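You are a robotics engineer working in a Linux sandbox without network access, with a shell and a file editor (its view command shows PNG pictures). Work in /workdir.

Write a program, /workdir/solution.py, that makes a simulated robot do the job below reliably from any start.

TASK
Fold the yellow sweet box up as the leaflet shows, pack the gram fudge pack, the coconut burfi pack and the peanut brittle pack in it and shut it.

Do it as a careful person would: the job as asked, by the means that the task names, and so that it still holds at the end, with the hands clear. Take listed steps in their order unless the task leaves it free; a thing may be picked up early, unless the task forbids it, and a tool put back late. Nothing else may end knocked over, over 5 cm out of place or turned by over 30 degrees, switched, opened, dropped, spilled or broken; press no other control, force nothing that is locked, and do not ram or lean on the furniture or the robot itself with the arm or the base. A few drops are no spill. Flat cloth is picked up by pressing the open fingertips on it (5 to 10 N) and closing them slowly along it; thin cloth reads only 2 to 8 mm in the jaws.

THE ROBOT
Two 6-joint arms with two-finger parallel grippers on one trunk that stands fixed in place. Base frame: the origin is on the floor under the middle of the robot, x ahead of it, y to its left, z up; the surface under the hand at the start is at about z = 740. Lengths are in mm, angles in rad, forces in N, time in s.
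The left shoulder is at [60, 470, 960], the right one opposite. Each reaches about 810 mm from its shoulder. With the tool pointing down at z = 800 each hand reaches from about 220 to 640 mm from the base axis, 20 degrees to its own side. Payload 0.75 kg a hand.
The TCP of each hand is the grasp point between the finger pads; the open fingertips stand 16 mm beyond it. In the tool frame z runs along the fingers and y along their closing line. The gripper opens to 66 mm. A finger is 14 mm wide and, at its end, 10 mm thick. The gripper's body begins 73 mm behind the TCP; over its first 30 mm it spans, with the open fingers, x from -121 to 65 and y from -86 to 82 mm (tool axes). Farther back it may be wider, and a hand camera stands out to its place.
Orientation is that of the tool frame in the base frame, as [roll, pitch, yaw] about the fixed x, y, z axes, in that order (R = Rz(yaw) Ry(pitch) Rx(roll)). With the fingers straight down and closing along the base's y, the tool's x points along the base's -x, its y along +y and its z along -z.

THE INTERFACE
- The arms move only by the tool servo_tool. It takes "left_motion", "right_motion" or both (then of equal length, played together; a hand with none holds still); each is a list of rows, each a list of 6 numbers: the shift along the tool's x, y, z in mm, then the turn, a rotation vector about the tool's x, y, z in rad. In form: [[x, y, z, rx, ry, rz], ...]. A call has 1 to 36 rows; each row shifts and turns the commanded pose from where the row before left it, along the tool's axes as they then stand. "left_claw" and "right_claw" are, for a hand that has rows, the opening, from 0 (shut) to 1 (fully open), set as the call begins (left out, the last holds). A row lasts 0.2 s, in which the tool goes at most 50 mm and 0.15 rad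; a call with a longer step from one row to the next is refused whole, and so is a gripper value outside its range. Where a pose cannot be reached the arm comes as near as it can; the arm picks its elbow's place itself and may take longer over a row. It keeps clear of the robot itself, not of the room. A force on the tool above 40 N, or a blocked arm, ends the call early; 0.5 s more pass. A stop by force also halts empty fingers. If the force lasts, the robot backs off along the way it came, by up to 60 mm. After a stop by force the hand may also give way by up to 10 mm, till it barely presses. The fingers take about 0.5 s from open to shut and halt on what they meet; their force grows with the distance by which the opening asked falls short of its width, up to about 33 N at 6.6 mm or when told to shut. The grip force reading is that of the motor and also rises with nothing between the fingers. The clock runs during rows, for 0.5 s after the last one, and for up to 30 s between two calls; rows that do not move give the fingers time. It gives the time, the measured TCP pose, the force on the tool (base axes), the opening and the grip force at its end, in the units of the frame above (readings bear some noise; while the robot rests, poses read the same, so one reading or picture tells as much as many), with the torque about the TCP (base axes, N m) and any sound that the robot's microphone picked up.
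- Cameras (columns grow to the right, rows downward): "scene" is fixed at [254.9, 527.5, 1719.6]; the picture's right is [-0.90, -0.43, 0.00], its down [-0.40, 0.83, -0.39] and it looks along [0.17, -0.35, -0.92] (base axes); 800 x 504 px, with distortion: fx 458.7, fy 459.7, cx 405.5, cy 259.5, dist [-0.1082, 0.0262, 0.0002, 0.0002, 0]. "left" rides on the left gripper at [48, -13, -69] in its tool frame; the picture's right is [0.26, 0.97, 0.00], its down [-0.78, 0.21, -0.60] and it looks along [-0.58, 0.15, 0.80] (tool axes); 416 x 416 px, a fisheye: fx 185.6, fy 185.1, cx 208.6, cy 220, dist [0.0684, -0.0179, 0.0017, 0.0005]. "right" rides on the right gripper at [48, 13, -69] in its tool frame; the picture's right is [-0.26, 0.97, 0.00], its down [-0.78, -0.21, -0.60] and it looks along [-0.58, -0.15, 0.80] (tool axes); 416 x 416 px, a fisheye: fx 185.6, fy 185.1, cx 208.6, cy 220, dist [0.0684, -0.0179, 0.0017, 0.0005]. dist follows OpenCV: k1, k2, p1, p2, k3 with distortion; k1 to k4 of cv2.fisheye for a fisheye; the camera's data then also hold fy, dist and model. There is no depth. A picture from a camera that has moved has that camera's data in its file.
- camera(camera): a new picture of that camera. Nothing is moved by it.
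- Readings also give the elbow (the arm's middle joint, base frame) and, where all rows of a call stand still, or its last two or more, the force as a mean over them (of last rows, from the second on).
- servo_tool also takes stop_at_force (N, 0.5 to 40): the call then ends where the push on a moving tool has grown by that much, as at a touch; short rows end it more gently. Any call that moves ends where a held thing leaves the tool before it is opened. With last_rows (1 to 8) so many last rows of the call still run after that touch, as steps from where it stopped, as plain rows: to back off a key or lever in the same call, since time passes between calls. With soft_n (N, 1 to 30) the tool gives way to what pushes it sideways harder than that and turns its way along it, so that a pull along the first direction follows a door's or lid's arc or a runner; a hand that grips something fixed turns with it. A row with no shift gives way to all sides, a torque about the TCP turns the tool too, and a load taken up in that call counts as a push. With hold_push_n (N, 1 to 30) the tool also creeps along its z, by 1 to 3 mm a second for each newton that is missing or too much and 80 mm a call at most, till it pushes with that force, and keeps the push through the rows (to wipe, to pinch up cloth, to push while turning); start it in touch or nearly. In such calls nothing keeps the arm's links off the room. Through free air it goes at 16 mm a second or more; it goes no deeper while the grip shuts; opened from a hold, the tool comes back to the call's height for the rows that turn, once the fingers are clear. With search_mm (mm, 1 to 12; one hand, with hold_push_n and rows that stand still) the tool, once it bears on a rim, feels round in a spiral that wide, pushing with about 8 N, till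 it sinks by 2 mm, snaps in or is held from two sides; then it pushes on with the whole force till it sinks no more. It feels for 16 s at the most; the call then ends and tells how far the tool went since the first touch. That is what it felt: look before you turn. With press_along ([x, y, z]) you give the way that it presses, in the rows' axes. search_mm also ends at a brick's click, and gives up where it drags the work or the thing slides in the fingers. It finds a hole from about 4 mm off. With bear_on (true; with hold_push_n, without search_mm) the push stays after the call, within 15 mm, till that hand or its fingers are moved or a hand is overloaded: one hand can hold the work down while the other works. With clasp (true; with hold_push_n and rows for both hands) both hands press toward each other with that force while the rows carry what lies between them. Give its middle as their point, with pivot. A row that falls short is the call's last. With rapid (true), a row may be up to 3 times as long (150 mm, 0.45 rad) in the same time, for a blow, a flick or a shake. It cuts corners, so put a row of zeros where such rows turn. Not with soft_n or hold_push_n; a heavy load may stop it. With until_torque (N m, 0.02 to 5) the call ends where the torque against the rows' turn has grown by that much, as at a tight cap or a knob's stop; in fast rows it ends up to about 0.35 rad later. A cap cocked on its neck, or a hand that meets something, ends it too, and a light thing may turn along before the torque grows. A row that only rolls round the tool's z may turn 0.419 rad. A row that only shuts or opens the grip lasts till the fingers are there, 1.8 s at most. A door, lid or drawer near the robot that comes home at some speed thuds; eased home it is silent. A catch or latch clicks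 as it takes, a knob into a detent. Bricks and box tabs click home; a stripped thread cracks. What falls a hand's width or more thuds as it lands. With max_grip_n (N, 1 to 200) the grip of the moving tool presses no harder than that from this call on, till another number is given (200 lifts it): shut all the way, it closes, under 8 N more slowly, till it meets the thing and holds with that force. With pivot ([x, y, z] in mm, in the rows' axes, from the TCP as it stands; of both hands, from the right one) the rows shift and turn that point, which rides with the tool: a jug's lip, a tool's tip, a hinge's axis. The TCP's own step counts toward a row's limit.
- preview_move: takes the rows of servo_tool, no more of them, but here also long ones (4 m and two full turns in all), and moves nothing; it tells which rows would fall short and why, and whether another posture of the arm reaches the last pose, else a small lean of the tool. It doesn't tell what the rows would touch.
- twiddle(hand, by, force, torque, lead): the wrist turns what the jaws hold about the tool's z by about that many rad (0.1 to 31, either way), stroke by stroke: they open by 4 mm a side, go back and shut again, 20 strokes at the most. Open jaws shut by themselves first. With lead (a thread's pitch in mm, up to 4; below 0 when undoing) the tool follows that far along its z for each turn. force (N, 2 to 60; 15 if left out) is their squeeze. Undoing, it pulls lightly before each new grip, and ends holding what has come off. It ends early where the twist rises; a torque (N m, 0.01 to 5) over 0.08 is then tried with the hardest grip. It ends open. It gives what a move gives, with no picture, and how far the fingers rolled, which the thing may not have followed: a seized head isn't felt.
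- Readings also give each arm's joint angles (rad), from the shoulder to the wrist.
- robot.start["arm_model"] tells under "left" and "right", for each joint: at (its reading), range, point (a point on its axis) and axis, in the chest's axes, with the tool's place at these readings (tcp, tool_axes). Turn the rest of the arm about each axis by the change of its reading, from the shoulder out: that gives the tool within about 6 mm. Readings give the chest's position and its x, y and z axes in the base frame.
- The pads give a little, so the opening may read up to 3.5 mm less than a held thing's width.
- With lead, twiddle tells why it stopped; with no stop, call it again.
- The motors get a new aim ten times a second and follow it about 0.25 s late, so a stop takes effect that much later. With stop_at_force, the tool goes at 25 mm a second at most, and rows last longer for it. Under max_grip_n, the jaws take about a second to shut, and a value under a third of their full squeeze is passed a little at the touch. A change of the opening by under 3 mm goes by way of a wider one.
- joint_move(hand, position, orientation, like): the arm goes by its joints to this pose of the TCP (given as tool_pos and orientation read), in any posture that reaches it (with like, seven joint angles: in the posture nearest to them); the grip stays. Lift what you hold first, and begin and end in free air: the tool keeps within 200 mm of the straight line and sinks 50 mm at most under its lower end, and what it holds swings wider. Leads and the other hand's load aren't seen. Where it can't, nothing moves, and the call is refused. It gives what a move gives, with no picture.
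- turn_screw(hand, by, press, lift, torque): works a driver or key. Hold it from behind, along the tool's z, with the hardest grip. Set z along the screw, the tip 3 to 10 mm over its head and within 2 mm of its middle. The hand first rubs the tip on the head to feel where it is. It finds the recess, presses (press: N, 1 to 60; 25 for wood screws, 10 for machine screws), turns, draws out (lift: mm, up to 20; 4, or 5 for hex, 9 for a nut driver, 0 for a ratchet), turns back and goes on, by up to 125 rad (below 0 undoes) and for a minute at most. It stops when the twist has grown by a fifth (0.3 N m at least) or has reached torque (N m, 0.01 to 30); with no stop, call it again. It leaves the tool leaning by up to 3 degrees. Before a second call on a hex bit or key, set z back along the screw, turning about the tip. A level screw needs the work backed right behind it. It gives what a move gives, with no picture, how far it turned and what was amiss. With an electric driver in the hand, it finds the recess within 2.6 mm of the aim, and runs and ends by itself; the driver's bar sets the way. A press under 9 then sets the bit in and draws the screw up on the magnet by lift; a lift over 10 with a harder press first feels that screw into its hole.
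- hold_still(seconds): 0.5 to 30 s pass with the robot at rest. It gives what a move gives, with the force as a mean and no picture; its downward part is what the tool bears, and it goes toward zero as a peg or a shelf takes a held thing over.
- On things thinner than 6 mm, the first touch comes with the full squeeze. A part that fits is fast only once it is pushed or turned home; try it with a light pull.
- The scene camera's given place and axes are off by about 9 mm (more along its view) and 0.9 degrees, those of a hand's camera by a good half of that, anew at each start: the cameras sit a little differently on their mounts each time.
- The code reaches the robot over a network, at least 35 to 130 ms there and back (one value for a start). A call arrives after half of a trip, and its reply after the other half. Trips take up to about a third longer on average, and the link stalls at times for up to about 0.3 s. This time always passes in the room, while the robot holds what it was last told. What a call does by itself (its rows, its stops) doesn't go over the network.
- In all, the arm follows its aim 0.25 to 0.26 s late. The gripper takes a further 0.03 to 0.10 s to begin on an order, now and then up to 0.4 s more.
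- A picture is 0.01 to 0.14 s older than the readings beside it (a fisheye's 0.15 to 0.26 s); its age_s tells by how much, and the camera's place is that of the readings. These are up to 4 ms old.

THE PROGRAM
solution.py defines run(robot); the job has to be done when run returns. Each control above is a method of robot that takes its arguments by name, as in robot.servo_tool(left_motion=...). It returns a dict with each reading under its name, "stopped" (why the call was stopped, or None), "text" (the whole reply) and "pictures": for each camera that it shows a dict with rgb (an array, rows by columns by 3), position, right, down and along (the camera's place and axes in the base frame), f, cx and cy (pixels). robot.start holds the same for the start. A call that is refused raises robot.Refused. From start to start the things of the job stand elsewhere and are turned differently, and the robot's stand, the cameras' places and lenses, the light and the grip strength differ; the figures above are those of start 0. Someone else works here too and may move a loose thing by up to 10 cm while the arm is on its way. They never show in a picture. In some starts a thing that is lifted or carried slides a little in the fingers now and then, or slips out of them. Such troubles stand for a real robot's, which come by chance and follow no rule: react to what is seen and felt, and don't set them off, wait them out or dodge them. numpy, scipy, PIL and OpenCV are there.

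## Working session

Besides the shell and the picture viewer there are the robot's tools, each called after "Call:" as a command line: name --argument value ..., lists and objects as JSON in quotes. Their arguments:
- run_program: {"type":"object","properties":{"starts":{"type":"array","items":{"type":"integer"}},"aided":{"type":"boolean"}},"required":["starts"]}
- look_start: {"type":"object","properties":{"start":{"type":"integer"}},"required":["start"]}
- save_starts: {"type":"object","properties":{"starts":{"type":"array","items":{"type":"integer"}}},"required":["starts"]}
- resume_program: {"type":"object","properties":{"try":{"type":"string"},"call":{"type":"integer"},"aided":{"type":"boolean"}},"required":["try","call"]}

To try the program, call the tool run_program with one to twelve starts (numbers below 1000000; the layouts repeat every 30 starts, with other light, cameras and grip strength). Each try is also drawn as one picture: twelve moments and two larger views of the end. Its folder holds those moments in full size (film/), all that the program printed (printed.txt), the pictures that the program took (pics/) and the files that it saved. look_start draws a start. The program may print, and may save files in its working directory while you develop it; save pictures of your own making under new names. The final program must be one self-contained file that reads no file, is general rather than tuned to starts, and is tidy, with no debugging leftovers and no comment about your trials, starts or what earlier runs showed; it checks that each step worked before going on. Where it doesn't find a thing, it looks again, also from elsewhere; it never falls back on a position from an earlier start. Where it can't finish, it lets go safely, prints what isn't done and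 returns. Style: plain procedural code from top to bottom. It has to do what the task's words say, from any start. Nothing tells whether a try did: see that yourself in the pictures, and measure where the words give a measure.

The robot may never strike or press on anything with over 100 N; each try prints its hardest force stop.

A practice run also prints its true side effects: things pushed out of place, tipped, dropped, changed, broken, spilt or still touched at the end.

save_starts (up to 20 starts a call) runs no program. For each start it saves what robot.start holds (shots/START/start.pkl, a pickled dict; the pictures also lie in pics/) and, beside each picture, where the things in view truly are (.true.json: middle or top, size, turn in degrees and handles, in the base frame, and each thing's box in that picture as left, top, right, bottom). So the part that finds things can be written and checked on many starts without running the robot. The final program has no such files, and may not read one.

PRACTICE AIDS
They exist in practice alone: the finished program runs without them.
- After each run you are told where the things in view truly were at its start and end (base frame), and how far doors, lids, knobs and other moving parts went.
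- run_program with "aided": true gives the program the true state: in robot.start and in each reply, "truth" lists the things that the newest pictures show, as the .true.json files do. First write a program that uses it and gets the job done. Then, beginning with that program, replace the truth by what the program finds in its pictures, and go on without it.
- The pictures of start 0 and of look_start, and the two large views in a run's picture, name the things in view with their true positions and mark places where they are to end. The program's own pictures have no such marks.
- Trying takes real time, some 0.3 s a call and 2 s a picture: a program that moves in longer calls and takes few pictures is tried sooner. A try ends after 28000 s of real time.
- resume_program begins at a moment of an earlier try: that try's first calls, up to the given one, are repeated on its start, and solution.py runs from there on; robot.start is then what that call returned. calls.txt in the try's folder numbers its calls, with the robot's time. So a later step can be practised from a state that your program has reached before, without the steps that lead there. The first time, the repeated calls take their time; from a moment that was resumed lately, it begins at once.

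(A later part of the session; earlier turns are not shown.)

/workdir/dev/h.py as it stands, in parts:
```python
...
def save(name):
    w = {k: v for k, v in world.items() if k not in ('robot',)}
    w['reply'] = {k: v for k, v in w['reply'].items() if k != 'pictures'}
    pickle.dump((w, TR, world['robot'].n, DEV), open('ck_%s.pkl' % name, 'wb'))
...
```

```bash
cd /workdir && cat src/a_arm.py src/b_cam.py src/d_box.py
```

```text
"""Folds the yellow sweet box, packs the three sweet packs in it and shuts it.

Lengths are in mm. Poses are 4 x 4 matrices. The box frame has its origin in the
middle of the box's floor, x to the right and y toward the lid.
"""
from itertools import product

import cv2
import numpy as np
from scipy.ndimage import map_coordinates
from scipy.optimize import least_squares
from scipy.spatial.transform import Rotation, Slerp

TABLE = 740.0
HANDS = ("left", "right")
SIDE = {"left": -1.0, "right": 1.0}
UP = np.array([0.0, 0.0, 1.0])

UPPER_ARM, ELBOW_OFFSET, FOREARM, HAND_LENGTH = 300.0, 59.55, 300.0, 199.7
JOINT_LOW = np.array([-3.0, -1.8, 0.3, -3.0, 0.15, -3.0])
JOINT_HIGH = np.array([3.0, 1.18, 3.05, 3.0, 2.15, 3.0])
JOINT_STIFFNESS = np.array([43.0, 265.0, 227.0, 10.4, 37.0, 10.4])
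JOINT_LAG = np.radians([0.15, 1.1, 0.27, 0.15, 0.22, 0.15])
TIP, PAD, OPENING = 16.0, 10.0, 66.0

world = {}


class Trouble(Exception):
    """A step did not work and cannot be put right."""


# ---------------------------------------------------------------- geometry

def unit(v):
    v = np.asarray(v, float)
    return v / np.linalg.norm(v)


def sind(degrees):
    return np.sin(np.radians(degrees))


def cosd(degrees):
    return np.cos(np.radians(degrees))


def wrap(degrees):
    return (degrees + 180.0) % 360.0 - 180.0


def rot_y(a):
    c, s = np.cos(a), np.sin(a)
    return np.array([[c, 0, s], [0, 1, 0], [-s, 0, c]])


def rot_z(a):
    c, s = np.cos(a), np.sin(a)
    return np.array([[c, -s, 0], [s, c, 0], [0, 0, 1]])


def rotation(vector):
    return cv2.Rodrigues(np.asarray(vector, float))[0]


def rotation_vector(matrix):
    return Rotation.from_matrix(matrix).as_rotvec()


def pose(position=(0, 0, 0), axes=np.eye(3)):
    result = np.eye(4)
    result[:3, :3], result[:3, 3] = axes, position
    return result


def inverse(p):
    return pose(-p[:3, :3].T @ p[:3, 3], p[:3, :3].T)


def apply(p, points):
    return np.asarray(points, float) @ p[:3, :3].T + p[:3, 3]


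def turn_about(point, axis, degrees):
    axes = rotation(unit(axis) * np.radians(degrees))
    return pose(point - axes @ np.asarray(point, float), axes)


def flat_pose(x, y, yaw, z=TABLE):
    return pose((x, y, z), rot_z(np.radians(yaw)))


def yaw_of(p):
    return np.degrees(np.arctan2(p[1, 0], p[0, 0]))


def tool_axes(along, closing):
    z = unit(along)
    y = unit(closing - z * (np.asarray(closing, float) @ z))
    return np.column_stack([np.cross(y, z), y, z])


def leaning(heading, tilt):
    """The direction that points down, tilted toward a heading."""
    return np.array([cosd(heading) * sind(tilt), sind(heading) * sind(tilt), -cosd(tilt)])


def tool_at(point, axes, spot=(0, 0, TIP)):
    """The tool pose that puts a spot of the tool on a point."""
    return pose(np.asarray(point, float) - axes @ np.asarray(spot, float), axes)


def raised(p, height):
    return pose(UP * height) @ p


# ---------------------------------------------------------------- the arms

def arm_points(hand, q):
    """The tool pose, the elbow and the wrist for these joint angles."""
    axes = rot_z(SIDE[hand] * q[0]) @ rot_y(q[1])
    elbow = world["shoulder"][hand] + axes @ [ELBOW_OFFSET, 0, UPPER_ARM]
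    axes = axes @ rot_y(q[2])
    wrist = elbow + axes[:, 2] * FOREARM
    axes = axes @ rot_z(SIDE[hand] * q[3]) @ rot_y(q[4]) @ rot_z(SIDE[hand] * q[5])
    return pose(wrist + axes[:, 2] * HAND_LENGTH, axes), elbow, wrist


def forward(hand, q):
    return arm_points(hand, q)[0]


def joints_for(hand, p):
    """The joint angles for a tool pose; beyond reach, those of the stretched arm."""
    wrist = p[:3, 3] - p[:3, 2] * HAND_LENGTH - world["shoulder"][hand]
    upper, skew = np.hypot(ELBOW_OFFSET, UPPER_ARM), np.arctan2(ELBOW_OFFSET, UPPER_ARM)
    bend = np.arccos(np.clip((wrist @ wrist - upper ** 2 - FOREARM ** 2) / (2 * upper * FOREARM), -1, 1))
    heading = np.arctan2(wrist[1], wrist[0])
    lift = (np.arctan2(np.hypot(wrist[0], wrist[1]), wrist[2]) - skew
            - np.arctan2(FOREARM * np.sin(bend), upper + FOREARM * np.cos(bend)))
    m = (rot_z(heading) @ rot_y(lift + bend + skew)).T @ p[:3, :3]
    s = SIDE[hand]
    return np.array([s * heading, lift, bend + skew, s * np.arctan2(m[1, 2], m[0, 2]),
                     np.arccos(np.clip(m[2, 2], -1, 1)), s * np.arctan2(m[2, 1], -m[2, 0])])


def room_in_joints(hand, poses):
    """How far (rad) the joints stay from their ends through these poses; below 0 they are out of reach."""
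    q = np.array([joints_for(hand, p) for p in poses]) - world["offset"][hand]
    if np.any(np.abs(np.diff(q, axis=0)) > np.pi):
        return -1.0
    return min((q - JOINT_LOW).min(), (JOINT_HIGH - q).min())


def jacobian(hand, q):
    """The tool's shift (m) and turn per joint angle."""
    here = forward(hand, q)
    columns = []
    for step in 1e-5 * np.eye(6):
        there = forward(hand, q + step)
        spin = there[:3, :3] @ here[:3, :3].T
        columns.append(np.r_[(there[:3, 3] - here[:3, 3]) / 1000, spin[2, 1], spin[0, 2], spin[1, 0]] / 1e-5)
    return np.array(columns).T


def read_pose(hand):
    reply = world["reply"]
    return pose(reply[hand + "_tool_pos"], Rotation.from_euler("xyz", reply[hand + "_orientation"]).as_matrix())


def read_joints(hand):
    coarse = np.delete(world["reply"][hand + "_joint angles"], 2)
    fine = joints_for(hand, read_pose(hand))
    return fine if np.abs(fine - coarse).max() < 0.02 else coarse


def true_joints(hand):
    return read_joints(hand) + world["offset"][hand]


def true_pose(hand):
    return forward(hand, true_joints(hand))


def aimed_pose(hand):
    return forward(hand, world["aim"][hand])


def miss_of(hand):
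    """How far the hand stands from where it is aimed."""
    return (true_pose(hand) - aimed_pose(hand))[:3, 3]


def gap(hand):
    return world["reply"][hand + "_finger_gap"]


def friction_and_sag(hand, q):
    """How far each joint lags behind its command, and how far the weight pulls it."""
    tool, elbow, wrist = arm_points(hand, q)
    out = rot_z(SIDE[hand] * q[0])[:, 0]
    levers = (np.array([elbow, wrist, tool[:3, 3]]) - world["shoulder"][hand]) @ out
    load = levers @ [0.0092, 0.0092, 0.004]
    return JOINT_LAG, np.radians([0, 0.2 * load - 0.95, 0.1, 0, 0, 0])


def start_arms(robot):
    start = robot.start
    world.update(robot=robot, reply=start, clicks=0, pinned={})
    world["shoulder"] = {h: np.array(start["arm_model"][h]["point"][1]) + [0, 0, 960] for h in HANDS}
    for key in ("offset", "lead", "trim"):
        world[key] = {h: np.zeros(6) for h in HANDS}
    world["push"] = {h: np.zeros(3) for h in HANDS}
    world["spot"] = {h: np.zeros(3) for h in HANDS}
    world["aim"] = {h: read_joints(h) for h in HANDS}
    world["command"] = {h: read_pose(h) for h in HANDS}


def between(a, b, count):
    turns = Slerp([0, 1], Rotation.from_matrix([a[:3, :3], b[:3, :3]]))
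    return [pose(a[:3, 3] + (b[:3, 3] - a[:3, 3]) * t, turns(t).as_matrix())
            for t in np.arange(1, count + 1) / count]


def steps_between(a, b, step, turn):
    angle = np.linalg.norm(rotation_vector(a[:3, :3].T @ b[:3, :3]))
    return max(1, int(np.ceil(max(np.linalg.norm(b[:3, 3] - a[:3, 3]) / step, angle / turn) - 1e-6)))


def joint_path(hand, poses, step=25.0, turn=0.1):
    """Joint angles along straight lines through the poses."""
    way = [aimed_pose(hand)]
    for goal in poses:
        way += between(way[-1], goal, steps_between(way[-1], goal, step, turn))
    if len(way) > 1 and room_in_joints(hand, way[1:]) < 0:
        raise Trouble(f"the {hand} arm cannot reach where it is needed")
    return [joints_for(hand, p) for p in way[1:]]


def spring_for(hand, q, force):
    """How far the joints give way when the hand presses with this force at its spot of contact."""
    lever = forward(hand, q)[:3, :3] @ world["spot"][hand] / 1000
    return jacobian(hand, q).T @ np.r_[force, np.cross(lever, force)] / JOINT_STIFFNESS


def command_for(hand, q):
    """The pose to command so that the soft joints come to q and press with the hand's push."""
    lag, sag = friction_and_sag(hand, q)
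    world["lead"][hand] = np.clip(world["lead"][hand] + 12 * (q - world["aim"][hand]), -lag, lag)
    world["aim"][hand] = q
    spring = spring_for(hand, q, world["push"][hand])
    return forward(hand, q - world["offset"][hand] + world["lead"][hand] + world["trim"][hand] + spring - sag)


def play(paths, grips=None, parts=1, carrying=False, **options):
    """Plays joint paths, one entry a row. Returns False if they were cut short."""
    count = max(len(path) for path in paths.values())
    rows = {hand: [] for hand in paths}
    for i in range(count):
        goals = {h: command_for(h, path[min(i, len(path) - 1)]) for h, path in paths.items()}
        pieces = max(parts, *(steps_between(world["command"][h], goals[h], 48.0, 0.145) for h in paths))
        for hand in paths:
            for p in between(world["command"][hand], goals[hand], pieces):
                step = inverse(world["command"][hand]) @ p
                rows[hand].append(np.r_[step[:3, 3], rotation_vector(step[:3, :3])].tolist())
                world["command"][hand] = p
    for first in range(0, max(len(r) for r in rows.values()), 36):
        call = {hand + "_motion": rows[hand][first:first + 36] for hand in paths}
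        for hand, width in (grips or {}).items():
            call[hand + "_claw"] = float(np.clip(width / OPENING, 0, 1))
        note(world["robot"].servo_tool(**call, **options))
        if world["reply"]["stopped"] or any("out of reach" in key for key in world["reply"]):
            return recover(paths, grips, carrying)
    return True


def note(reply):
    world["reply"] = reply
    world["clicks"] += str(reply.get("heard", "")).count("click")


def recover(paths, grips, carrying):
    """A stop leaves both hands slack. One that was not at fault presses again; after a harmless stop all goes on."""
    why = str(world["reply"]["stopped"])
    world["command"] = {hand: read_pose(hand) for hand in HANDS}
    idle = [hand for hand in HANDS if hand not in paths]
    overloaded = [hand for hand in idle if hand + " hand" in why and np.linalg.norm(world["push"][hand]) > 8]
    for hand in overloaded:
        world["push"][hand] = 0.8 * world["push"][hand]
    if overloaded or ("left the tool" in why and not carrying):
        return play({hand: rest_of(hand, paths.get(hand, [world["aim"][hand]])) for hand in HANDS}, grips, 3, carrying)
    for hand in HANDS:
        if hand in paths or not world["push"][hand].any():
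            world["aim"][hand] = true_joints(hand)
            world["lead"][hand], world["trim"][hand], world["push"][hand] = np.zeros(6), np.zeros(6), np.zeros(3)
    for hand in idle:
        if world["push"][hand].any():
            play({hand: [world["aim"][hand]]}, parts=6)
    return False


def realign():
    """A stop between two calls goes unreported: the free left hand then misses its aim, or the right is slack."""
    if np.linalg.norm(miss_of("left")) > 9:
        world["command"]["left"] = true_pose("left") @ inverse(aimed_pose("left")) @ world["command"]["left"]
    if world["push"]["right"][2] < -8 and world["reply"]["right_ft_force"][2] < 5:
        world["command"]["right"] = read_pose("right")
        play({"right": [world["aim"]["right"]]}, parts=6)


def rest_of(hand, path):
    return path[np.linalg.norm(np.array(path) - true_joints(hand), axis=1).argmin():]


def move(hand, *poses, grip=None, step=25.0, turn=0.1, wait=0, **options):
    """Moves a hand along straight lines; the grip (mm) is set as the move begins."""
    path = joint_path(hand, poses, step, turn) or [world["aim"][hand]]
    return play({hand: path + [path[-1]] * wait}, None if grip is None else {hand: grip}, **options)


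def pause(seconds):
    note(world["robot"].hold_still(seconds=seconds))


def set_grip(hand, width, wait=2, **options):
    return move(hand, grip=width, wait=wait, **options)


def press(hand, force, spot=None):
    """Leans the hand on what it touches with this force (N, base axes) at a spot of the tool."""
    q, before = world["aim"][hand], world["push"][hand]
    if spot is not None:
        world["spot"][hand] = np.asarray(spot, float)
    change = np.asarray(force, float) - before
    world["lead"][hand] = np.clip(world["lead"][hand] + 6 * spring_for(hand, q, change), -JOINT_LAG, JOINT_LAG)
    world["push"][hand] = np.asarray(force, float)
    return play({hand: [q]}, parts=int(np.linalg.norm(change) / 4) + 2)


def settle(hand, tolerance=1.2, tries=3):
    """Trims the command until the hand, in free air, stands where it is aimed."""
    for _ in range(tries):
        q = world["aim"][hand]
        miss = q - true_joints(hand)
        effect = jacobian(hand, q) * miss
        if np.linalg.norm(effect[:3].sum(1)) * 1000 < tolerance and np.linalg.norm(effect[3:].sum(1)) < 0.008:
            return
        matters = np.maximum(np.linalg.norm(effect[:3], axis=0) * 1000, np.abs(miss) * 120) > 0.4 * tolerance
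        lead = np.where(matters, np.sign(miss) * friction_and_sag(hand, q)[0], world["lead"][hand])
        onward = matters & (lead * world["lead"][hand] > 0)
        trim = world["trim"][hand] + np.where(onward, miss, np.where(matters, 0.5 * miss, 0))
        world["trim"][hand], world["lead"][hand] = np.clip(trim, -0.1, 0.1), lead
        move(hand)


def swing(hand, goal, grip=None, carrying=False):
    """Moves a hand along a path that is straight in the joints; what it carries sinks no lower than at the ends."""
    if room_in_joints(hand, [goal]) < 0:
        raise Trouble(f"the {hand} arm cannot reach where it is needed")
    q, target = world["aim"][hand], joints_for(hand, goal)
    count = int(max(np.abs(target - q).max() / 0.11, np.linalg.norm(goal[:3, 3] - aimed_pose(hand)[:3, 3]) / 32)) + 1
    world["trim"][hand] = np.zeros(6)
    path = [q + (target - q) * (i + 1) / count for i in range(count)]
    if carrying:
        lowest, way = min(goal[2, 3], aimed_pose(hand)[2, 3]), [forward(hand, q) for q in path]
        path = [joints_for(hand, raised(p, max(0, lowest - p[2, 3]))) for p in way]
    return play({hand: path}, None if grip is None else {hand: grip}, carrying=carrying)


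# ---------------------------------------------------------------- cameras

def given_camera(picture):
    axes = np.column_stack([picture["right"], picture["down"], picture["along"]])
    return pose(picture["position"], Rotation.from_matrix(axes).as_matrix())


def project(picture, camera, points):
    q = (np.asarray(points, float) - camera[:3, 3]) @ camera[:3, :3]
    k = picture["dist"]
    if picture["model"] == "fisheye":
        radius = np.hypot(q[..., 0], q[..., 1]) + 1e-9
        t = np.minimum(np.arctan2(radius, q[..., 2]), 1.7)
        scale = t * (1 + t ** 2 * (k[0] + t ** 2 * (k[1] + t ** 2 * (k[2] + t ** 2 * k[3])))) / radius
        x, y = q[..., 0] * scale, q[..., 1] * scale
    else:
        depth = np.maximum(q[..., 2], 1e-3)
        a, b = q[..., 0] / depth, q[..., 1] / depth
< truncated lines 388-389 >
...  scale = 1 + r2 * (k[0] + r2 * (k[1] + r2 * k[4]))
        x = a * scale + 2 * k[2] * a * b + k[3] * (r2 + 2 * a * a)
        y = b * scale + k[2] * (r2 + 2 * b * b) + 2 * k[3] * a * b
    return np.stack([picture["f"] * x + picture["cx"], picture["fy"] * y + picture["cy"]], -1)


def sample(image, pixels):
    return map_coordinates(image, [pixels[..., 1], pixels[..., 0]], order=1)


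def yellowness(rgb):
    """About 1 on the card and 0 on the table, whatever the light."""
    red, green, blue = np.moveaxis(rgb, -1, 0)
    return np.clip(7 * (2 * green - red - blue) / (red + green + blue + 20), 0, 1) * (green < 1.12 * red)


def card_votes(rgb):
    """1 on the card, -1 on what is clearly not card, 0 on the dark robot."""
    return np.where(yellowness(rgb) > 0.45, 1, np.where(rgb.max(-1) > 80, -1, 0)).astype(np.float32)


def prepare(picture, name):
    """Adds to a picture what the searches need, and the arms' readings at that moment."""
    rgb = cv2.GaussianBlur(picture["rgb"].astype(np.float32), (0, 0), 0.7)
    return dict(picture, name=name, smooth=rgb, bright=rgb.max(-1), yellow=yellowness(rgb),
                joints={h: read_joints(h) for h in HANDS})


def look(name):
    if name in HANDS:
        pause(0.5)
    return prepare(world["robot"].camera(camera=name)["pictures"][name], name)


def camera_of(picture):
    name = picture["name"]
    if name == "scene":
        return world["mount"][name]
    return forward(name, picture["joints"][name] + world["offset"][name]) @ world["mount"][name]


def nudged(p, change):
    return pose(p[:3, 3] + change[:3], rotation(change[3:6]) @ p[:3, :3])


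def image_normals(picture, camera, points, tangents, outward):
    """The pixels of edge points and the edges' outward normals in the picture."""
    pixels = project(picture, camera, points)
    along = project(picture, camera, points + 0.5 * tangents) - pixels
    normals = np.stack([along[:, 1], -along[:, 0]], -1) / (np.linalg.norm(along, axis=1, keepdims=True) + 1e-9)
    sign = ((project(picture, camera, points + 0.5 * outward) - pixels) * normals).sum(1)
    return pixels, normals * np.where(sign < 0, -1, 1)[:, None]


def peaks(response, places):
    """The place and height of each row's maximum, and whether it is a true peak."""
    k = np.clip(response.argmax(1), 1, response.shape[1] - 2)
    a, b, c = (response[np.arange(len(k)), k + d] for d in (-1, 0, 1))
    shift = np.clip(0.5 * (a - c) / (a - 2 * b + c - 1e-9), -1, 1) * (places[1] - places[0])
    return places[k] + shift, b, (b >= a) & (b >= c) & (a > 0) & (c > 0)


def top_view(picture, image, xs, ys, height=TABLE):
    """An image made from a picture, resampled on a level grid; rows follow xs and columns ys."""
    grid = np.stack(np.meshgrid(xs, ys, [height], indexing="ij"), -1)[:, :, 0]
    pixels = project(picture, camera_of(picture), grid).astype(np.float32)
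    return cv2.remap(image, pixels[..., 0], pixels[..., 1], cv2.INTER_LINEAR)


def match_shape(view, xs, ys, corners, yaws):
    """The x, y and yaw at which a flat shape best covers the high values of a top view, and a score up to 1."""
    cell = xs[1] - xs[0]
    half, best = int(np.linalg.norm(corners, axis=1).max() / cell) + 5, (0, 0, 0, -1)
    for yaw in yaws:
        turned = corners @ rot_z(np.radians(yaw))[:2, :2].T / cell + half
        shape = cv2.fillPoly(np.zeros((2 * half + 1, 2 * half + 1), np.float32),
                             [np.round(turned[:, ::-1]).astype(np.int32)], 1)
        template = 2 * shape - cv2.dilate(shape, np.ones((9, 9)))
        scores = cv2.matchTemplate(np.pad(view, half), template, cv2.TM_CCORR) / shape.sum()
        row, column = np.unravel_index(scores.argmax(), scores.shape)
        best = max(best, (xs[row], ys[column], yaw, scores.max()), key=lambda b: b[3])
    return best


def climb(score, state, steps):
    """Changes a state's x, y and yaw in ever smaller steps for as long as the score grows."""
    best = score(state)
    for size in steps:
        moves = [sign * size * axis for axis in np.eye(len(state))[:3] * [[1], [1], [0.5]] for sign in (1, -1)]
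        for _ in range(15):
            value, k = max((score(state + move), k) for k, move in enumerate(moves))
            if value <= best:
                break
            best, state = value, state + moves[k]
    return state


# ---------------------------------------------------------------- calibration

CARD = 1.6
HALF_OUTLINE = np.array([
    (10, -133.2), (94, -133.2), (94, -131.7), (128, -129.5), (151.2, -114.5), (151.2, -66), (151.5, -62.2),
    (169.5, -62.2), (169.5, -59), (245.7, -56), (245.7, -44), (247.6, -43), (247.6, -20), (245.7, -19),
    (245.7, 19), (247.6, 20), (247.6, 43), (245.7, 44), (245.7, 56), (169.5, 59), (169.5, 62.2), (151.5, 62.2),
    (151.2, 66), (151.2, 115), (128, 130), (98, 132), (98, 137), (110, 141.5), (126.5, 153.5), (151.9, 185),
    (151.9, 226), (87.5, 249), (87.5, 254), (83.7, 254), (83.7, 300), (79.5, 310.5), (73.5, 316.5), (63, 321.2),
    (0, 321.2)])
OUTLINE = np.vstack([HALF_OUTLINE, HALF_OUTLINE[-2::-1] * [-1, 1]])


def edge_samples(corners, spacing=6.0):
    """Points, tangents and outward normals along a counterclockwise chain of corners."""
    points, tangents = [], []
    for a, b in zip(corners[:-1], corners[1:]):
        length = np.linalg.norm(b - a)
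        count = max(1, int((length - 3) / spacing)) if length > 7 else 0
        for i in range(count):
            tangents.append(np.r_[(b - a) / length, 0])
            points.append(np.r_[a, 0] + tangents[-1] * (1.5 + (length - 3) * (i + 0.5) / count))
    points, tangents = np.reshape(points, (-1, 3)), np.reshape(tangents, (-1, 3))
    return points, tangents, np.cross(tangents, UP)


def outline_edges(picture, camera, box, reach):
    """Finds the flat blank's outline within reach (pixels) of where it is expected."""
    points, tangents, outward = edge_samples(OUTLINE)
    points = points + UP * CARD
    pixels, normals = image_normals(picture, camera, apply(box, points), tangents @ box[:3, :3].T,
                                    outward @ box[:3, :3].T)
    places = np.arange(-reach - 2, reach + 2.01, 0.5)
    scan = pixels[:, None] + normals[:, None] * places[:, None]
    yellow, bright = sample(picture["yellow"], scan), sample(picture["bright"], scan)
    alike = np.minimum(bright[:, :-4], bright[:, 4:]) > 0.5 * np.maximum(bright[:, :-4], bright[:, 4:])
    fall = (yellow[:, :-4] - yellow[:, 4:]) * alike
    shift, height, good = peaks(fall, places[2:-2])
    good &= height > 0.25
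    return points[good], (pixels + normals * shift[:, None])[good], normals[good]


def edge_misses(picture, camera, points, pixels, normals):
    return ((project(picture, camera, points) - pixels) * normals).sum(1)


def camera_on_blank(picture, box, reaches):
    """The camera pose that best lays the blank's outline on the picture, and the edges found."""
    guess, change = camera_of(picture), np.zeros(6)
    scale = np.array([20, 20, 20, 0.07, 0.07, 0.07])
    for reach in reaches:
        points, pixels, normals = outline_edges(picture, nudged(guess, change * scale), box, reach)

        def misses(x):
            return np.r_[edge_misses(picture, nudged(guess, x * scale), apply(box, points), pixels, normals), x]

        change = least_squares(misses, change, loss="cauchy", f_scale=max(0.5, reach / 4)).x
    return (points, pixels, normals), np.abs(misses(change)[:-6])


def finger_edges(hand, opening):
    """Points, tangents and outward directions on the outline of the two fingertips."""
    points, tangents, outward = [], [], []
    for side in (-1, 1):
        far = side * SIDE[hand] > 0
        front, back = np.array([8.56, side * opening / 2, TIP]), np.array([-1.76, side * opening / 2, TIP])
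        inside = np.array([3, side * (opening / 2 + 2), 0])
        lines = [(front, unit(back - front), np.linspace(2, 8, 6)),
                 (back, np.array([-0.099 if far else -0.211, 0, -1]), np.linspace(2, 18, 10)),
                 (front, np.array([0.244 if far else 0.218, side * 0.35, -1]), np.linspace(2, 18, 10))]
        for origin, direction, places in lines:
            for t in places:
                points.append(origin + direction * t)
                tangents.append(direction)
                outward.append(unit(points[-1] - inside))
    return np.array(points), np.array(tangents), np.array(outward)


def find_fingers(picture, mount):
    """Finds the open fingertips in a hand's picture; they show how its camera sits."""
    points, tangents, outward = finger_edges(picture["name"], OPENING)
    normals = image_normals(picture, mount, points, tangents, outward)[1]
    red = picture["smooth"][..., 0]
    shifts = np.stack(np.meshgrid(*[np.arange(-13, 13.1)] * 3), -1).reshape(-1, 3)
    pixels = project(picture, mount, points - shifts[:, None])
    contrast = np.log((sample(red, pixels + 2 * normals) + 25) / (sample(red, pixels - 2 * normals) + 25))
    shift = shifts[np.clip(contrast, -0.5, 0.5).mean(1).argmax()]
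    for reach in (4, 2, 2):
        pixels, places = project(picture, mount, points - shift), np.arange(-reach - 1, reach + 1.01, 0.25)
        scan = sample(red, pixels[:, None] + normals[:, None] * places[:, None])
        rise = scan[:, 8:] - scan[:, :-8]
        weight = np.maximum(rise - 0.5 * rise.max(1, keepdims=True), 0) + 1e-9
        pixels = pixels + normals * ((weight * places[4:-4]).sum(1) / weight.sum(1))[:, None]
        good = rise.max(1) > 12
        shift = least_squares(lambda x: np.r_[edge_misses(picture, mount, points - x, pixels, normals) * good, x / 20],
                              shift, loss="cauchy", f_scale=0.5).x
    return shift, (points[good], pixels[good], normals[good])


def find_blank(pictures):
    """Searches the whole table for the flat blank. Returns x, y, yaw and a score up to 1."""
    xs, ys = np.arange(0, 900, 4.0), np.arange(-250, 800, 4.0)
    votes = sum(top_view(picture, card_votes(picture["smooth"]), xs, ys) for picture in pictures)
    return match_shape(np.clip(votes, -1, 1), xs, ys, OUTLINE, range(-180, 180, 3))


def calibrate(pictures, fingers):
    """Fits the joints' offsets, the cameras' mounts and the blank's place to pictures of the flat blank.

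    Returns the camera's name for each picture that fits well."""
    place, mounts = np.array(world["place"]), world["given"]
    scale = np.r_[[20, 20, 5], [0.035] * 12, ([5] * 3 + [0.007] * 3) * 2, [8] * 3 + [0.012] * 3]

    def adopt(x):
        x = x * scale
        world["place"] = place + x[:3]
        world["offset"] = {"left": x[3:9], "right": x[9:15]}
        world["mount"] = {name: nudged(mounts[name], x[i:i + 6])
                          for name, i in (("left", 15), ("right", 21), ("scene", 27))}
        return flat_pose(*world["place"])

    def misses(x):
        box = adopt(x)
        parts = [edge_misses(p, camera_of(p), apply(box, e[0]), e[1], e[2]) for p, e in views]
        parts += [edge_misses(p, world["mount"][p["name"]], *e) for p, e in fingers]
        return np.concatenate(parts + [x])

    views = []
    for picture in pictures:
        edges, miss = camera_on_blank(picture, flat_pose(*place), (24, 16, 10, 6, 4, 2.5))
        if np.sum(miss < 0.7) > max(35, 0.6 * len(miss)):
            views.append((picture, edges))
    x = least_squares(misses, np.zeros(len(scale)), loss="soft_l1", max_nfev=25).x
    for reach in (4, 2):
        box = adopt(x)
        views = [(p, outline_edges(p, camera_of(p), box, reach)) for p in pictures]
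        x = least_squares(misses, x, loss="cauchy", f_scale=0.6, max_nfev=15).x
    box = adopt(x)
    return [p["name"] for p, (points, *found) in views
            if np.sum(np.abs(edge_misses(p, camera_of(p), apply(box, points), *found)) < 1) > 35]


# ---------------------------------------------------------------- the box as a chain of panels

def side_panels(side, s):
    corners = {
        "outer": [(97, -62.2), (169.5, -62.2), (169.5, 62.2), (97, 62.2)],
        "top": [(169.5, -59), (175.3, -59), (175.3, 59), (169.5, 59)],
        "inner": [(175.3, -59), (245.7, -56), (245.7, 56), (175.3, 59)],
        "front ear": [(94.1, -131.7), (128, -129.5), (151.2, -114.5), (151.2, -66), (94.1, -63.5)],
        "back ear": [(94.1, 63.5), (151.2, 66), (151.2, 115), (128, 130), (94.1, 132)],
        "wing": [(87.5, 137), (98, 137), (110, 141.5), (126.5, 153.5), (151.9, 185), (151.9, 226), (87.5, 249)]}
    parents = {"outer": "floor", "top": side + " outer", "inner": side + " top", "front ear": "front",
               "back ear": "back", "wing": "lid"}
    return {side + " " + name: (parents[name], (s * points[0][0], 0), (s, 0), np.array(points)[::s] * [s, 1])
            for name, points in corners.items()}


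# name: parent, a point of the crease, the way the flat panel points from it, corners on the flat blank
PANELS = {
    "floor": (None, (0, 0), (1, 0), np.array([(-97, -61), (97, -61), (97, 61), (-97, 61)])),
    "front": ("floor", (0, -61), (0, -1), np.array([(-94.1, -133.2), (94.1, -133.2), (94.1, -61), (-94.1, -61)])),
    "back": ("floor", (0, 61), (0, 1), np.array([(-94.1, 61), (94.1, 61), (94.1, 133.8), (-94.1, 133.8)])),
    "lid": ("back", (0, 133.8), (0, 1), np.array([(-87.5, 133.8), (87.5, 133.8), (87.5, 253.6), (-87.5, 253.6)])),
    "tuck": ("lid", (0, 253.6), (0, 1), np.array([
        (-83.7, 253.6), (83.7, 253.6), (83.7, 300), (79.5, 310.5), (73.5, 316.5), (63, 321.2), (-63, 321.2),
        (-73.5, 316.5), (-79.5, 310.5), (-83.7, 300)])),
    **side_panels("left", -1), **side_panels("right", 1)}


NAMES = list(PANELS)
CREASES = NAMES[1:]
FLAT = dict.fromkeys(CREASES, 0.0)
PARENTS = [NAMES.index(PANELS[name][0]) for name in CREASES]
QUARTER_TURNS = np.array([[turn_about(np.r_[point, CARD / 2], (out[1], -out[0], 0), a) for a in (90, -90)]
                          for _, point, out, _ in map(PANELS.get, CREASES)])


def panel_poses(box, angles):
    """For each panel, the pose that takes it from the flat blank to where it is."""
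    angles, (plus, minus) = np.reshape(angles, (-1, 1, 1)), np.moveaxis(QUARTER_TURNS, 1, 0)
    turns = cosd(angles) * np.eye(4) + sind(angles) * (plus - minus) / 2 + (1 - cosd(angles)) * (plus + minus) / 2
    poses = [box]
    for parent, turn in zip(PARENTS, turns):
        poses.append(poses[parent] @ turn)
    return np.array(poses)


def crease(name, along=0.0, **folds):
    """A frame on a crease: x the way the unfolded panel points, z to its inner side.

    It lies at the blank's coordinate along; folds replace the angles last seen."""
    parent, point, out, _ = PANELS[name]
    point, out = np.r_[point + along * np.abs(out[::-1]), CARD / 2], np.r_[out, 0.0]
    frame = pose(point, np.column_stack([out, np.cross(UP, out), UP]))
    return panel_poses(world["box"], [folds.get(n, world["fold"][n]) for n in CREASES])[NAMES.index(parent)] @ frame


def folded(frame, degrees):
    return frame @ pose(axes=rot_y(-np.radians(degrees)))
```

```bash
cd /workdir && python3 -c "
from PIL import Image
ims=[Image.open(f'runs/073_start65/pics/{n}.png').convert('RGB') for n in ['784_left','787_left','808_left','811_left','824_right','827_right']]
W=Image.new('RGB',(416*3,416*2))
for i,m in enumerate(ims): W.paste(m,(416*(i%3),416*(i//3)))
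W.save('tmp/v65.png')
ims=[Image.open(f'runs/073_start115/pics/{n}.png').convert('RGB').resize((624,624),Image.LANCZOS) for n in ['855_left','858_left','886_left','889_left']]
W=Image.new('RGB',(624*2,624*2))
for i,m in enumerate(ims): W.paste(m,(624*(i%2),624*(i//2)))
W.save('tmp/v115.png')
"; sed -n '845,900p' runs/073_start115/calls.txt | cut -c1-200
```

```text
845 1651.2 s servo_tool
846 1652.0 s servo_tool
847 1654.0 s servo_tool
848 1655.5 s servo_tool
849 1660.6 s servo_tool
850 1664.1 s hold_still
851 1668.1 s servo_tool
852 1669.5 s servo_tool
853 1670.9 s servo_tool
854 1678.3 s servo_tool
855 1679.2 s servo_tool
856 1680.3 s hold_still
857 1680.5 s camera
858 1684.4 s servo_tool
859 1685.4 s hold_still
860 1685.5 s camera
861 1689.5 s servo_tool
862 1694.6 s servo_tool
863 1701.6 s servo_tool
864 1702.7 s servo_tool
865 1703.4 s servo_tool
866 1704.2 s servo_tool
867 1708.0 s servo_tool
868 1709.0 s servo_tool
869 1710.1 s servo_tool
870 1711.3 s servo_tool
871 1712.7 s servo_tool
872 1714.3 s servo_tool
873 1715.9 s servo_tool
874 1717.3 s servo_tool
875 1718.8 s servo_tool
876 1719.8 s servo_tool
877 1721.5 s servo_tool
878 1722.9 s servo_tool
879 1724.1 s servo_tool
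880 1734.7 s hold_still
881 1735.8 s servo_tool
882 1737.4 s servo_tool
883 1744.0 s servo_tool
884 1745.0 s servo_tool
885 1746.0 s hold_still
886 1746.1 s camera
887 1749.8 s servo_tool
888 1750.8 s hold_still
889 1750.9 s camera
890 1754.6 s servo_tool
891 1760.0 s servo_tool
892 1761.2 s servo_tool
893 1762.6 s servo_tool
894 1767.6 s servo_tool
895 1768.5 s servo_tool
896 1769.7 s servo_tool
897 1771.2 s servo_tool
898 1772.3 s servo_tool
```

View /workdir/tmp/v65.png

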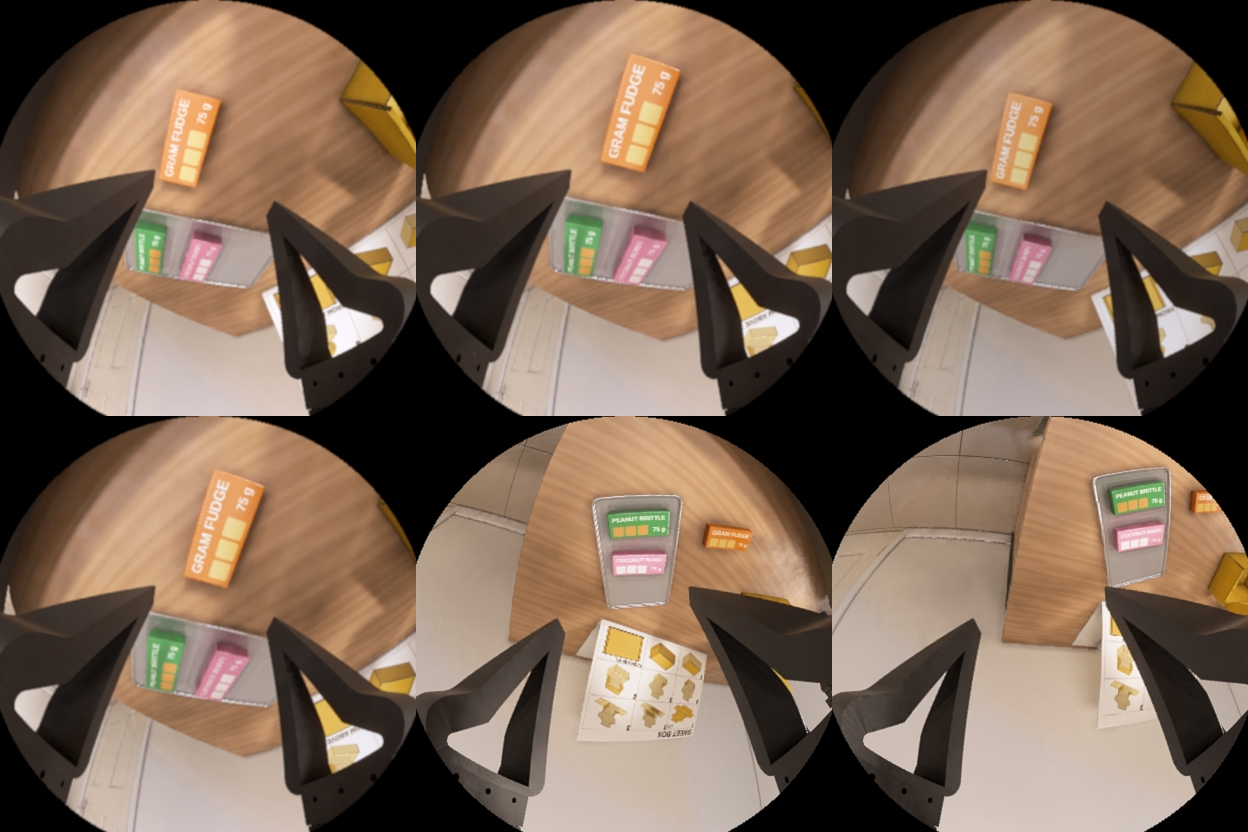

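View /workdir/tmp/v115.png

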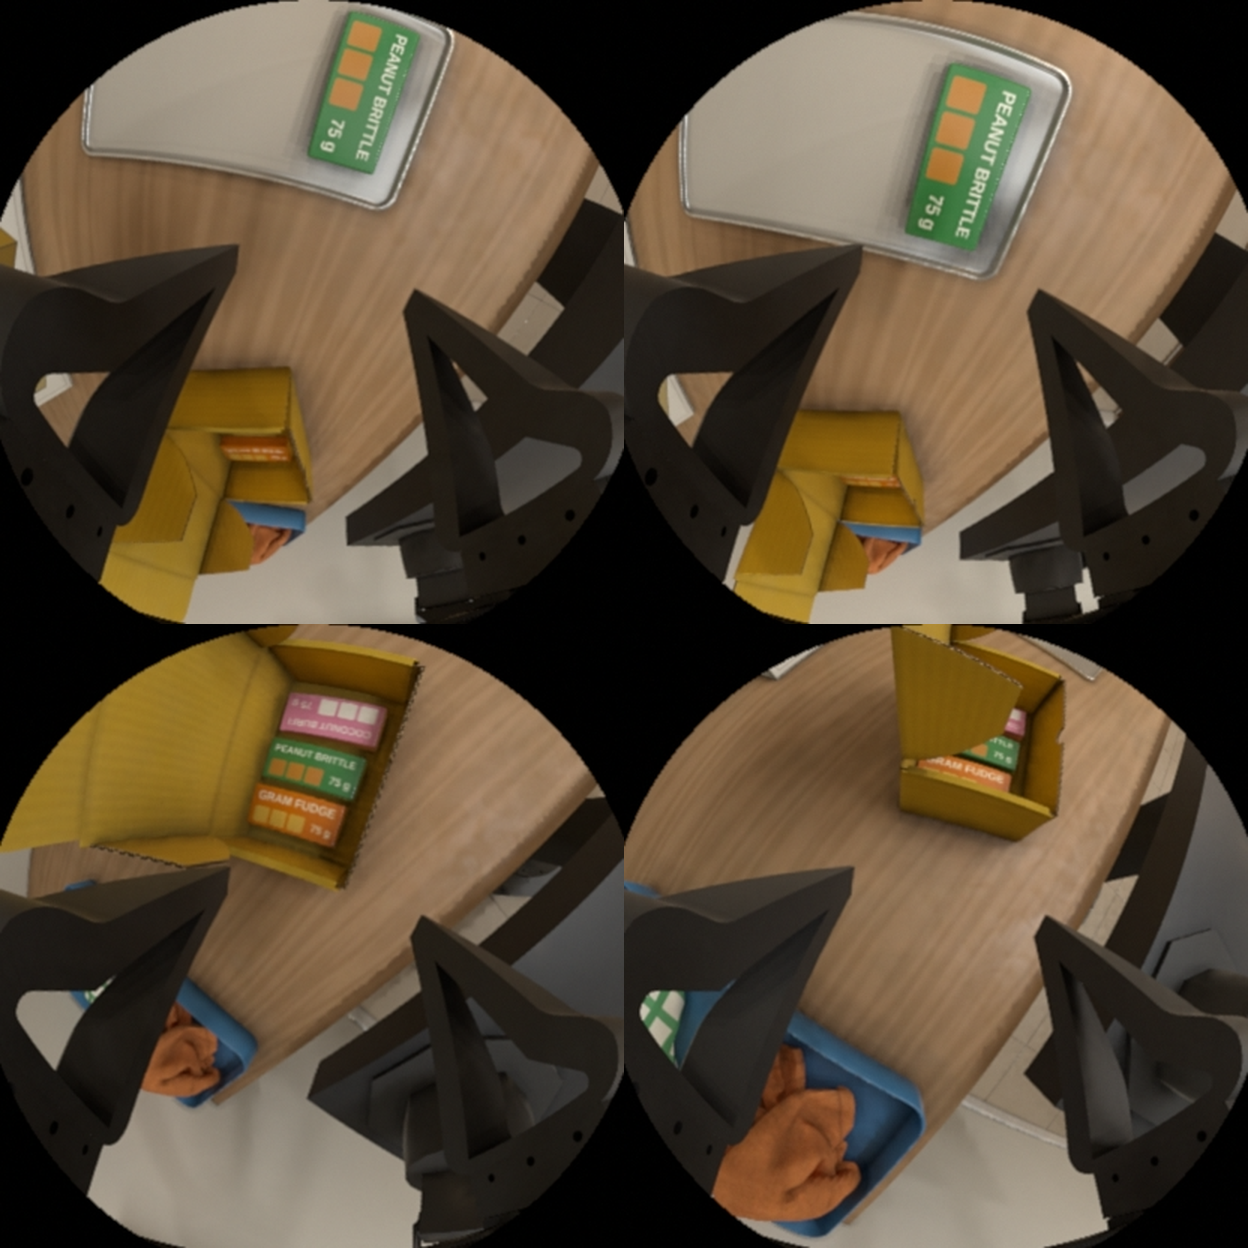

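```bash
cd /workdir && python3 -c "
from PIL import Image
ims=[Image.open(f'runs/073_start115/pics/{n}.png').convert('RGB').resize((624,624),Image.LANCZOS) for n in ['920_left','923_left','950_left','953_left']]
W=Image.new('RGB',(624*2,624*2))
for i,m in enumerate(ims): W.paste(m,(624*(i%2),624*(i//2)))
W.save('tmp/v115.png')
"; ls -la runs/073_start115/pics | tail -12; cat runs/073_start115/pics/953_left.json; ls runs/073_start115/film; cat dev/tk3.py; cat dev/pk4.py
```

```text
-rw-r--r-- 1 agent agent    276 Jan  1  1970 900_left.json
-rw-r--r-- 1 agent agent 209691 Jan  1  1970 900_left.png
-rw-r--r-- 1 agent agent    275 Jan  1  1970 903_left.json
-rw-r--r-- 1 agent agent 211022 Jan  1  1970 903_left.png
-rw-r--r-- 1 agent agent    274 Jan  1  1970 920_left.json
-rw-r--r-- 1 agent agent 205239 Jan  1  1970 920_left.png
-rw-r--r-- 1 agent agent    273 Jan  1  1970 923_left.json
-rw-r--r-- 1 agent agent 202667 Jan  1  1970 923_left.png
-rw-r--r-- 1 agent agent    276 Jan  1  1970 950_left.json
-rw-r--r-- 1 agent agent 207510 Jan  1  1970 950_left.png
-rw-r--r-- 1 agent agent    273 Jan  1  1970 953_left.json
-rw-r--r-- 1 agent agent 209233 Jan  1  1970 953_left.png
{"position": [383.2, 574.6, 1008.9], "right": [-0.7624, -0.632, 0.139], "down": [-0.627, 0.7746, 0.0827], "along": [-0.1598, -0.0242, -0.9868], "f": 185.6, "cx": 208.6, "cy": 220.0, "fy": 185.1, "dist": [0.0684, -0.0179, 0.0017, 0.0005], "model": "fisheye", "age_s": 0.228}00_0s.png
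01_47s.png
02_94s.png
03_155s.png
04_257s.png
05_400s.png
06_621s.png
07_773s.png
08_956s.png
09_1178s.png
10_1459s.png
11_1772s.png
import sys,time
exec(open('/workdir/dev/tk.py').read().split("if __name__")[0])
def err(s,o):
    T=o['box']; e={k:v-o['fold'][k] for k,v in zip(CREASES,s[3:]) if o['fresh'][k] and k not in o['locked']}
    return np.hypot(s[0]-T[0,3],s[1]-T[1,3]),e
tot=[]
for r in sys.argv[1:]:
  for f in sorted(glob.glob('/workdir/runs/%s/obs_*.pkl'%r))[4:]:
    o,pics=loadobs(f); world['locked']=o['locked']
    if o['tilt']>5: continue
    b={k:(v if k not in o['locked'] else (94 if 'top' in k else 86 if 'inner' in k else 90.0)*(v>25)) for k,v in o['before'].items()}
    if b['right outer']>85 and o['start'][0,1]>0: b['front']=86; o['locked'].add('front')
    s=track(pics,o['start'],b,o['worked']); (d0,e0),(d1,e1)=err(o['state'],o),err(s,o)
    tot.append((d0,d1,sum(map(abs,e0.values())),sum(map(abs,e1.values()))))
    bad=[k for k in e0 if abs(e0[k]-e1[k])>3]
    if bad or abs(d0-d1)>1.2: print(r,f[-6:-4],o['where'].split('>')[-1],'A %.2f'%agreement(pics,s),'d %.1f->%.1f'%(d0,d1),' '.join('%s %.0f->%.0f'%(ab(k),e0[k],e1[k]) for k in bad),flush=True)
print(np.mean(tot,0))
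import sys,glob; exec(open('/workdir/dev/off.py').read())
from multiprocessing import Pool
def prep(pics):
    for p in pics:
        rgb=cv2.GaussianBlur(p['rgb'].astype(np.float32),(0,0),0.7); p.update(smooth=rgb,bright=rgb.max(-1),yellow=yellowness(rgb))
    return pics
def one(f):
    o=pickle.load(open(f,'rb')); world.update(o['cal'])
    if o['found'] is None or o['truth'] is None or o['bias'] is None: return
    F=o['found']; N=find_pack(prep(o['pics']),o['name'],o['near'])
    t=o['truth']; T=o['bias']@flat_pose(*t['centre'][:2],t['yaw'],t['centre'][2])
    err=lambda P:'%.0f %.0f %.0f'%(*(P-T)[:2,3],wrap(2*(yaw_of(P)-yaw_of(T)))/2)
    if N is None or np.abs(N-F).max()>0.01: return f[14:],t['tilt'],err(F),'|',N is not None and err(N)
fs=sorted(sum([glob.glob('/workdir/runs/%s_start*/pk_*.pkl'%r) for r in sys.argv[1:]],[]))
[print(*r) for r in filter(None,Pool(2).map(one,fs))]
o=pickle.load(open('/workdir/runs/072_start32/held_03.pkl','rb')); world.update(o['cal']); p=prep(o['pics'])
print('held',o['true'],o['s'],lengthwise_shift(p,[pack_colour(p[0],'peanut brittle')],o['pack']@ON_EDGE))
```

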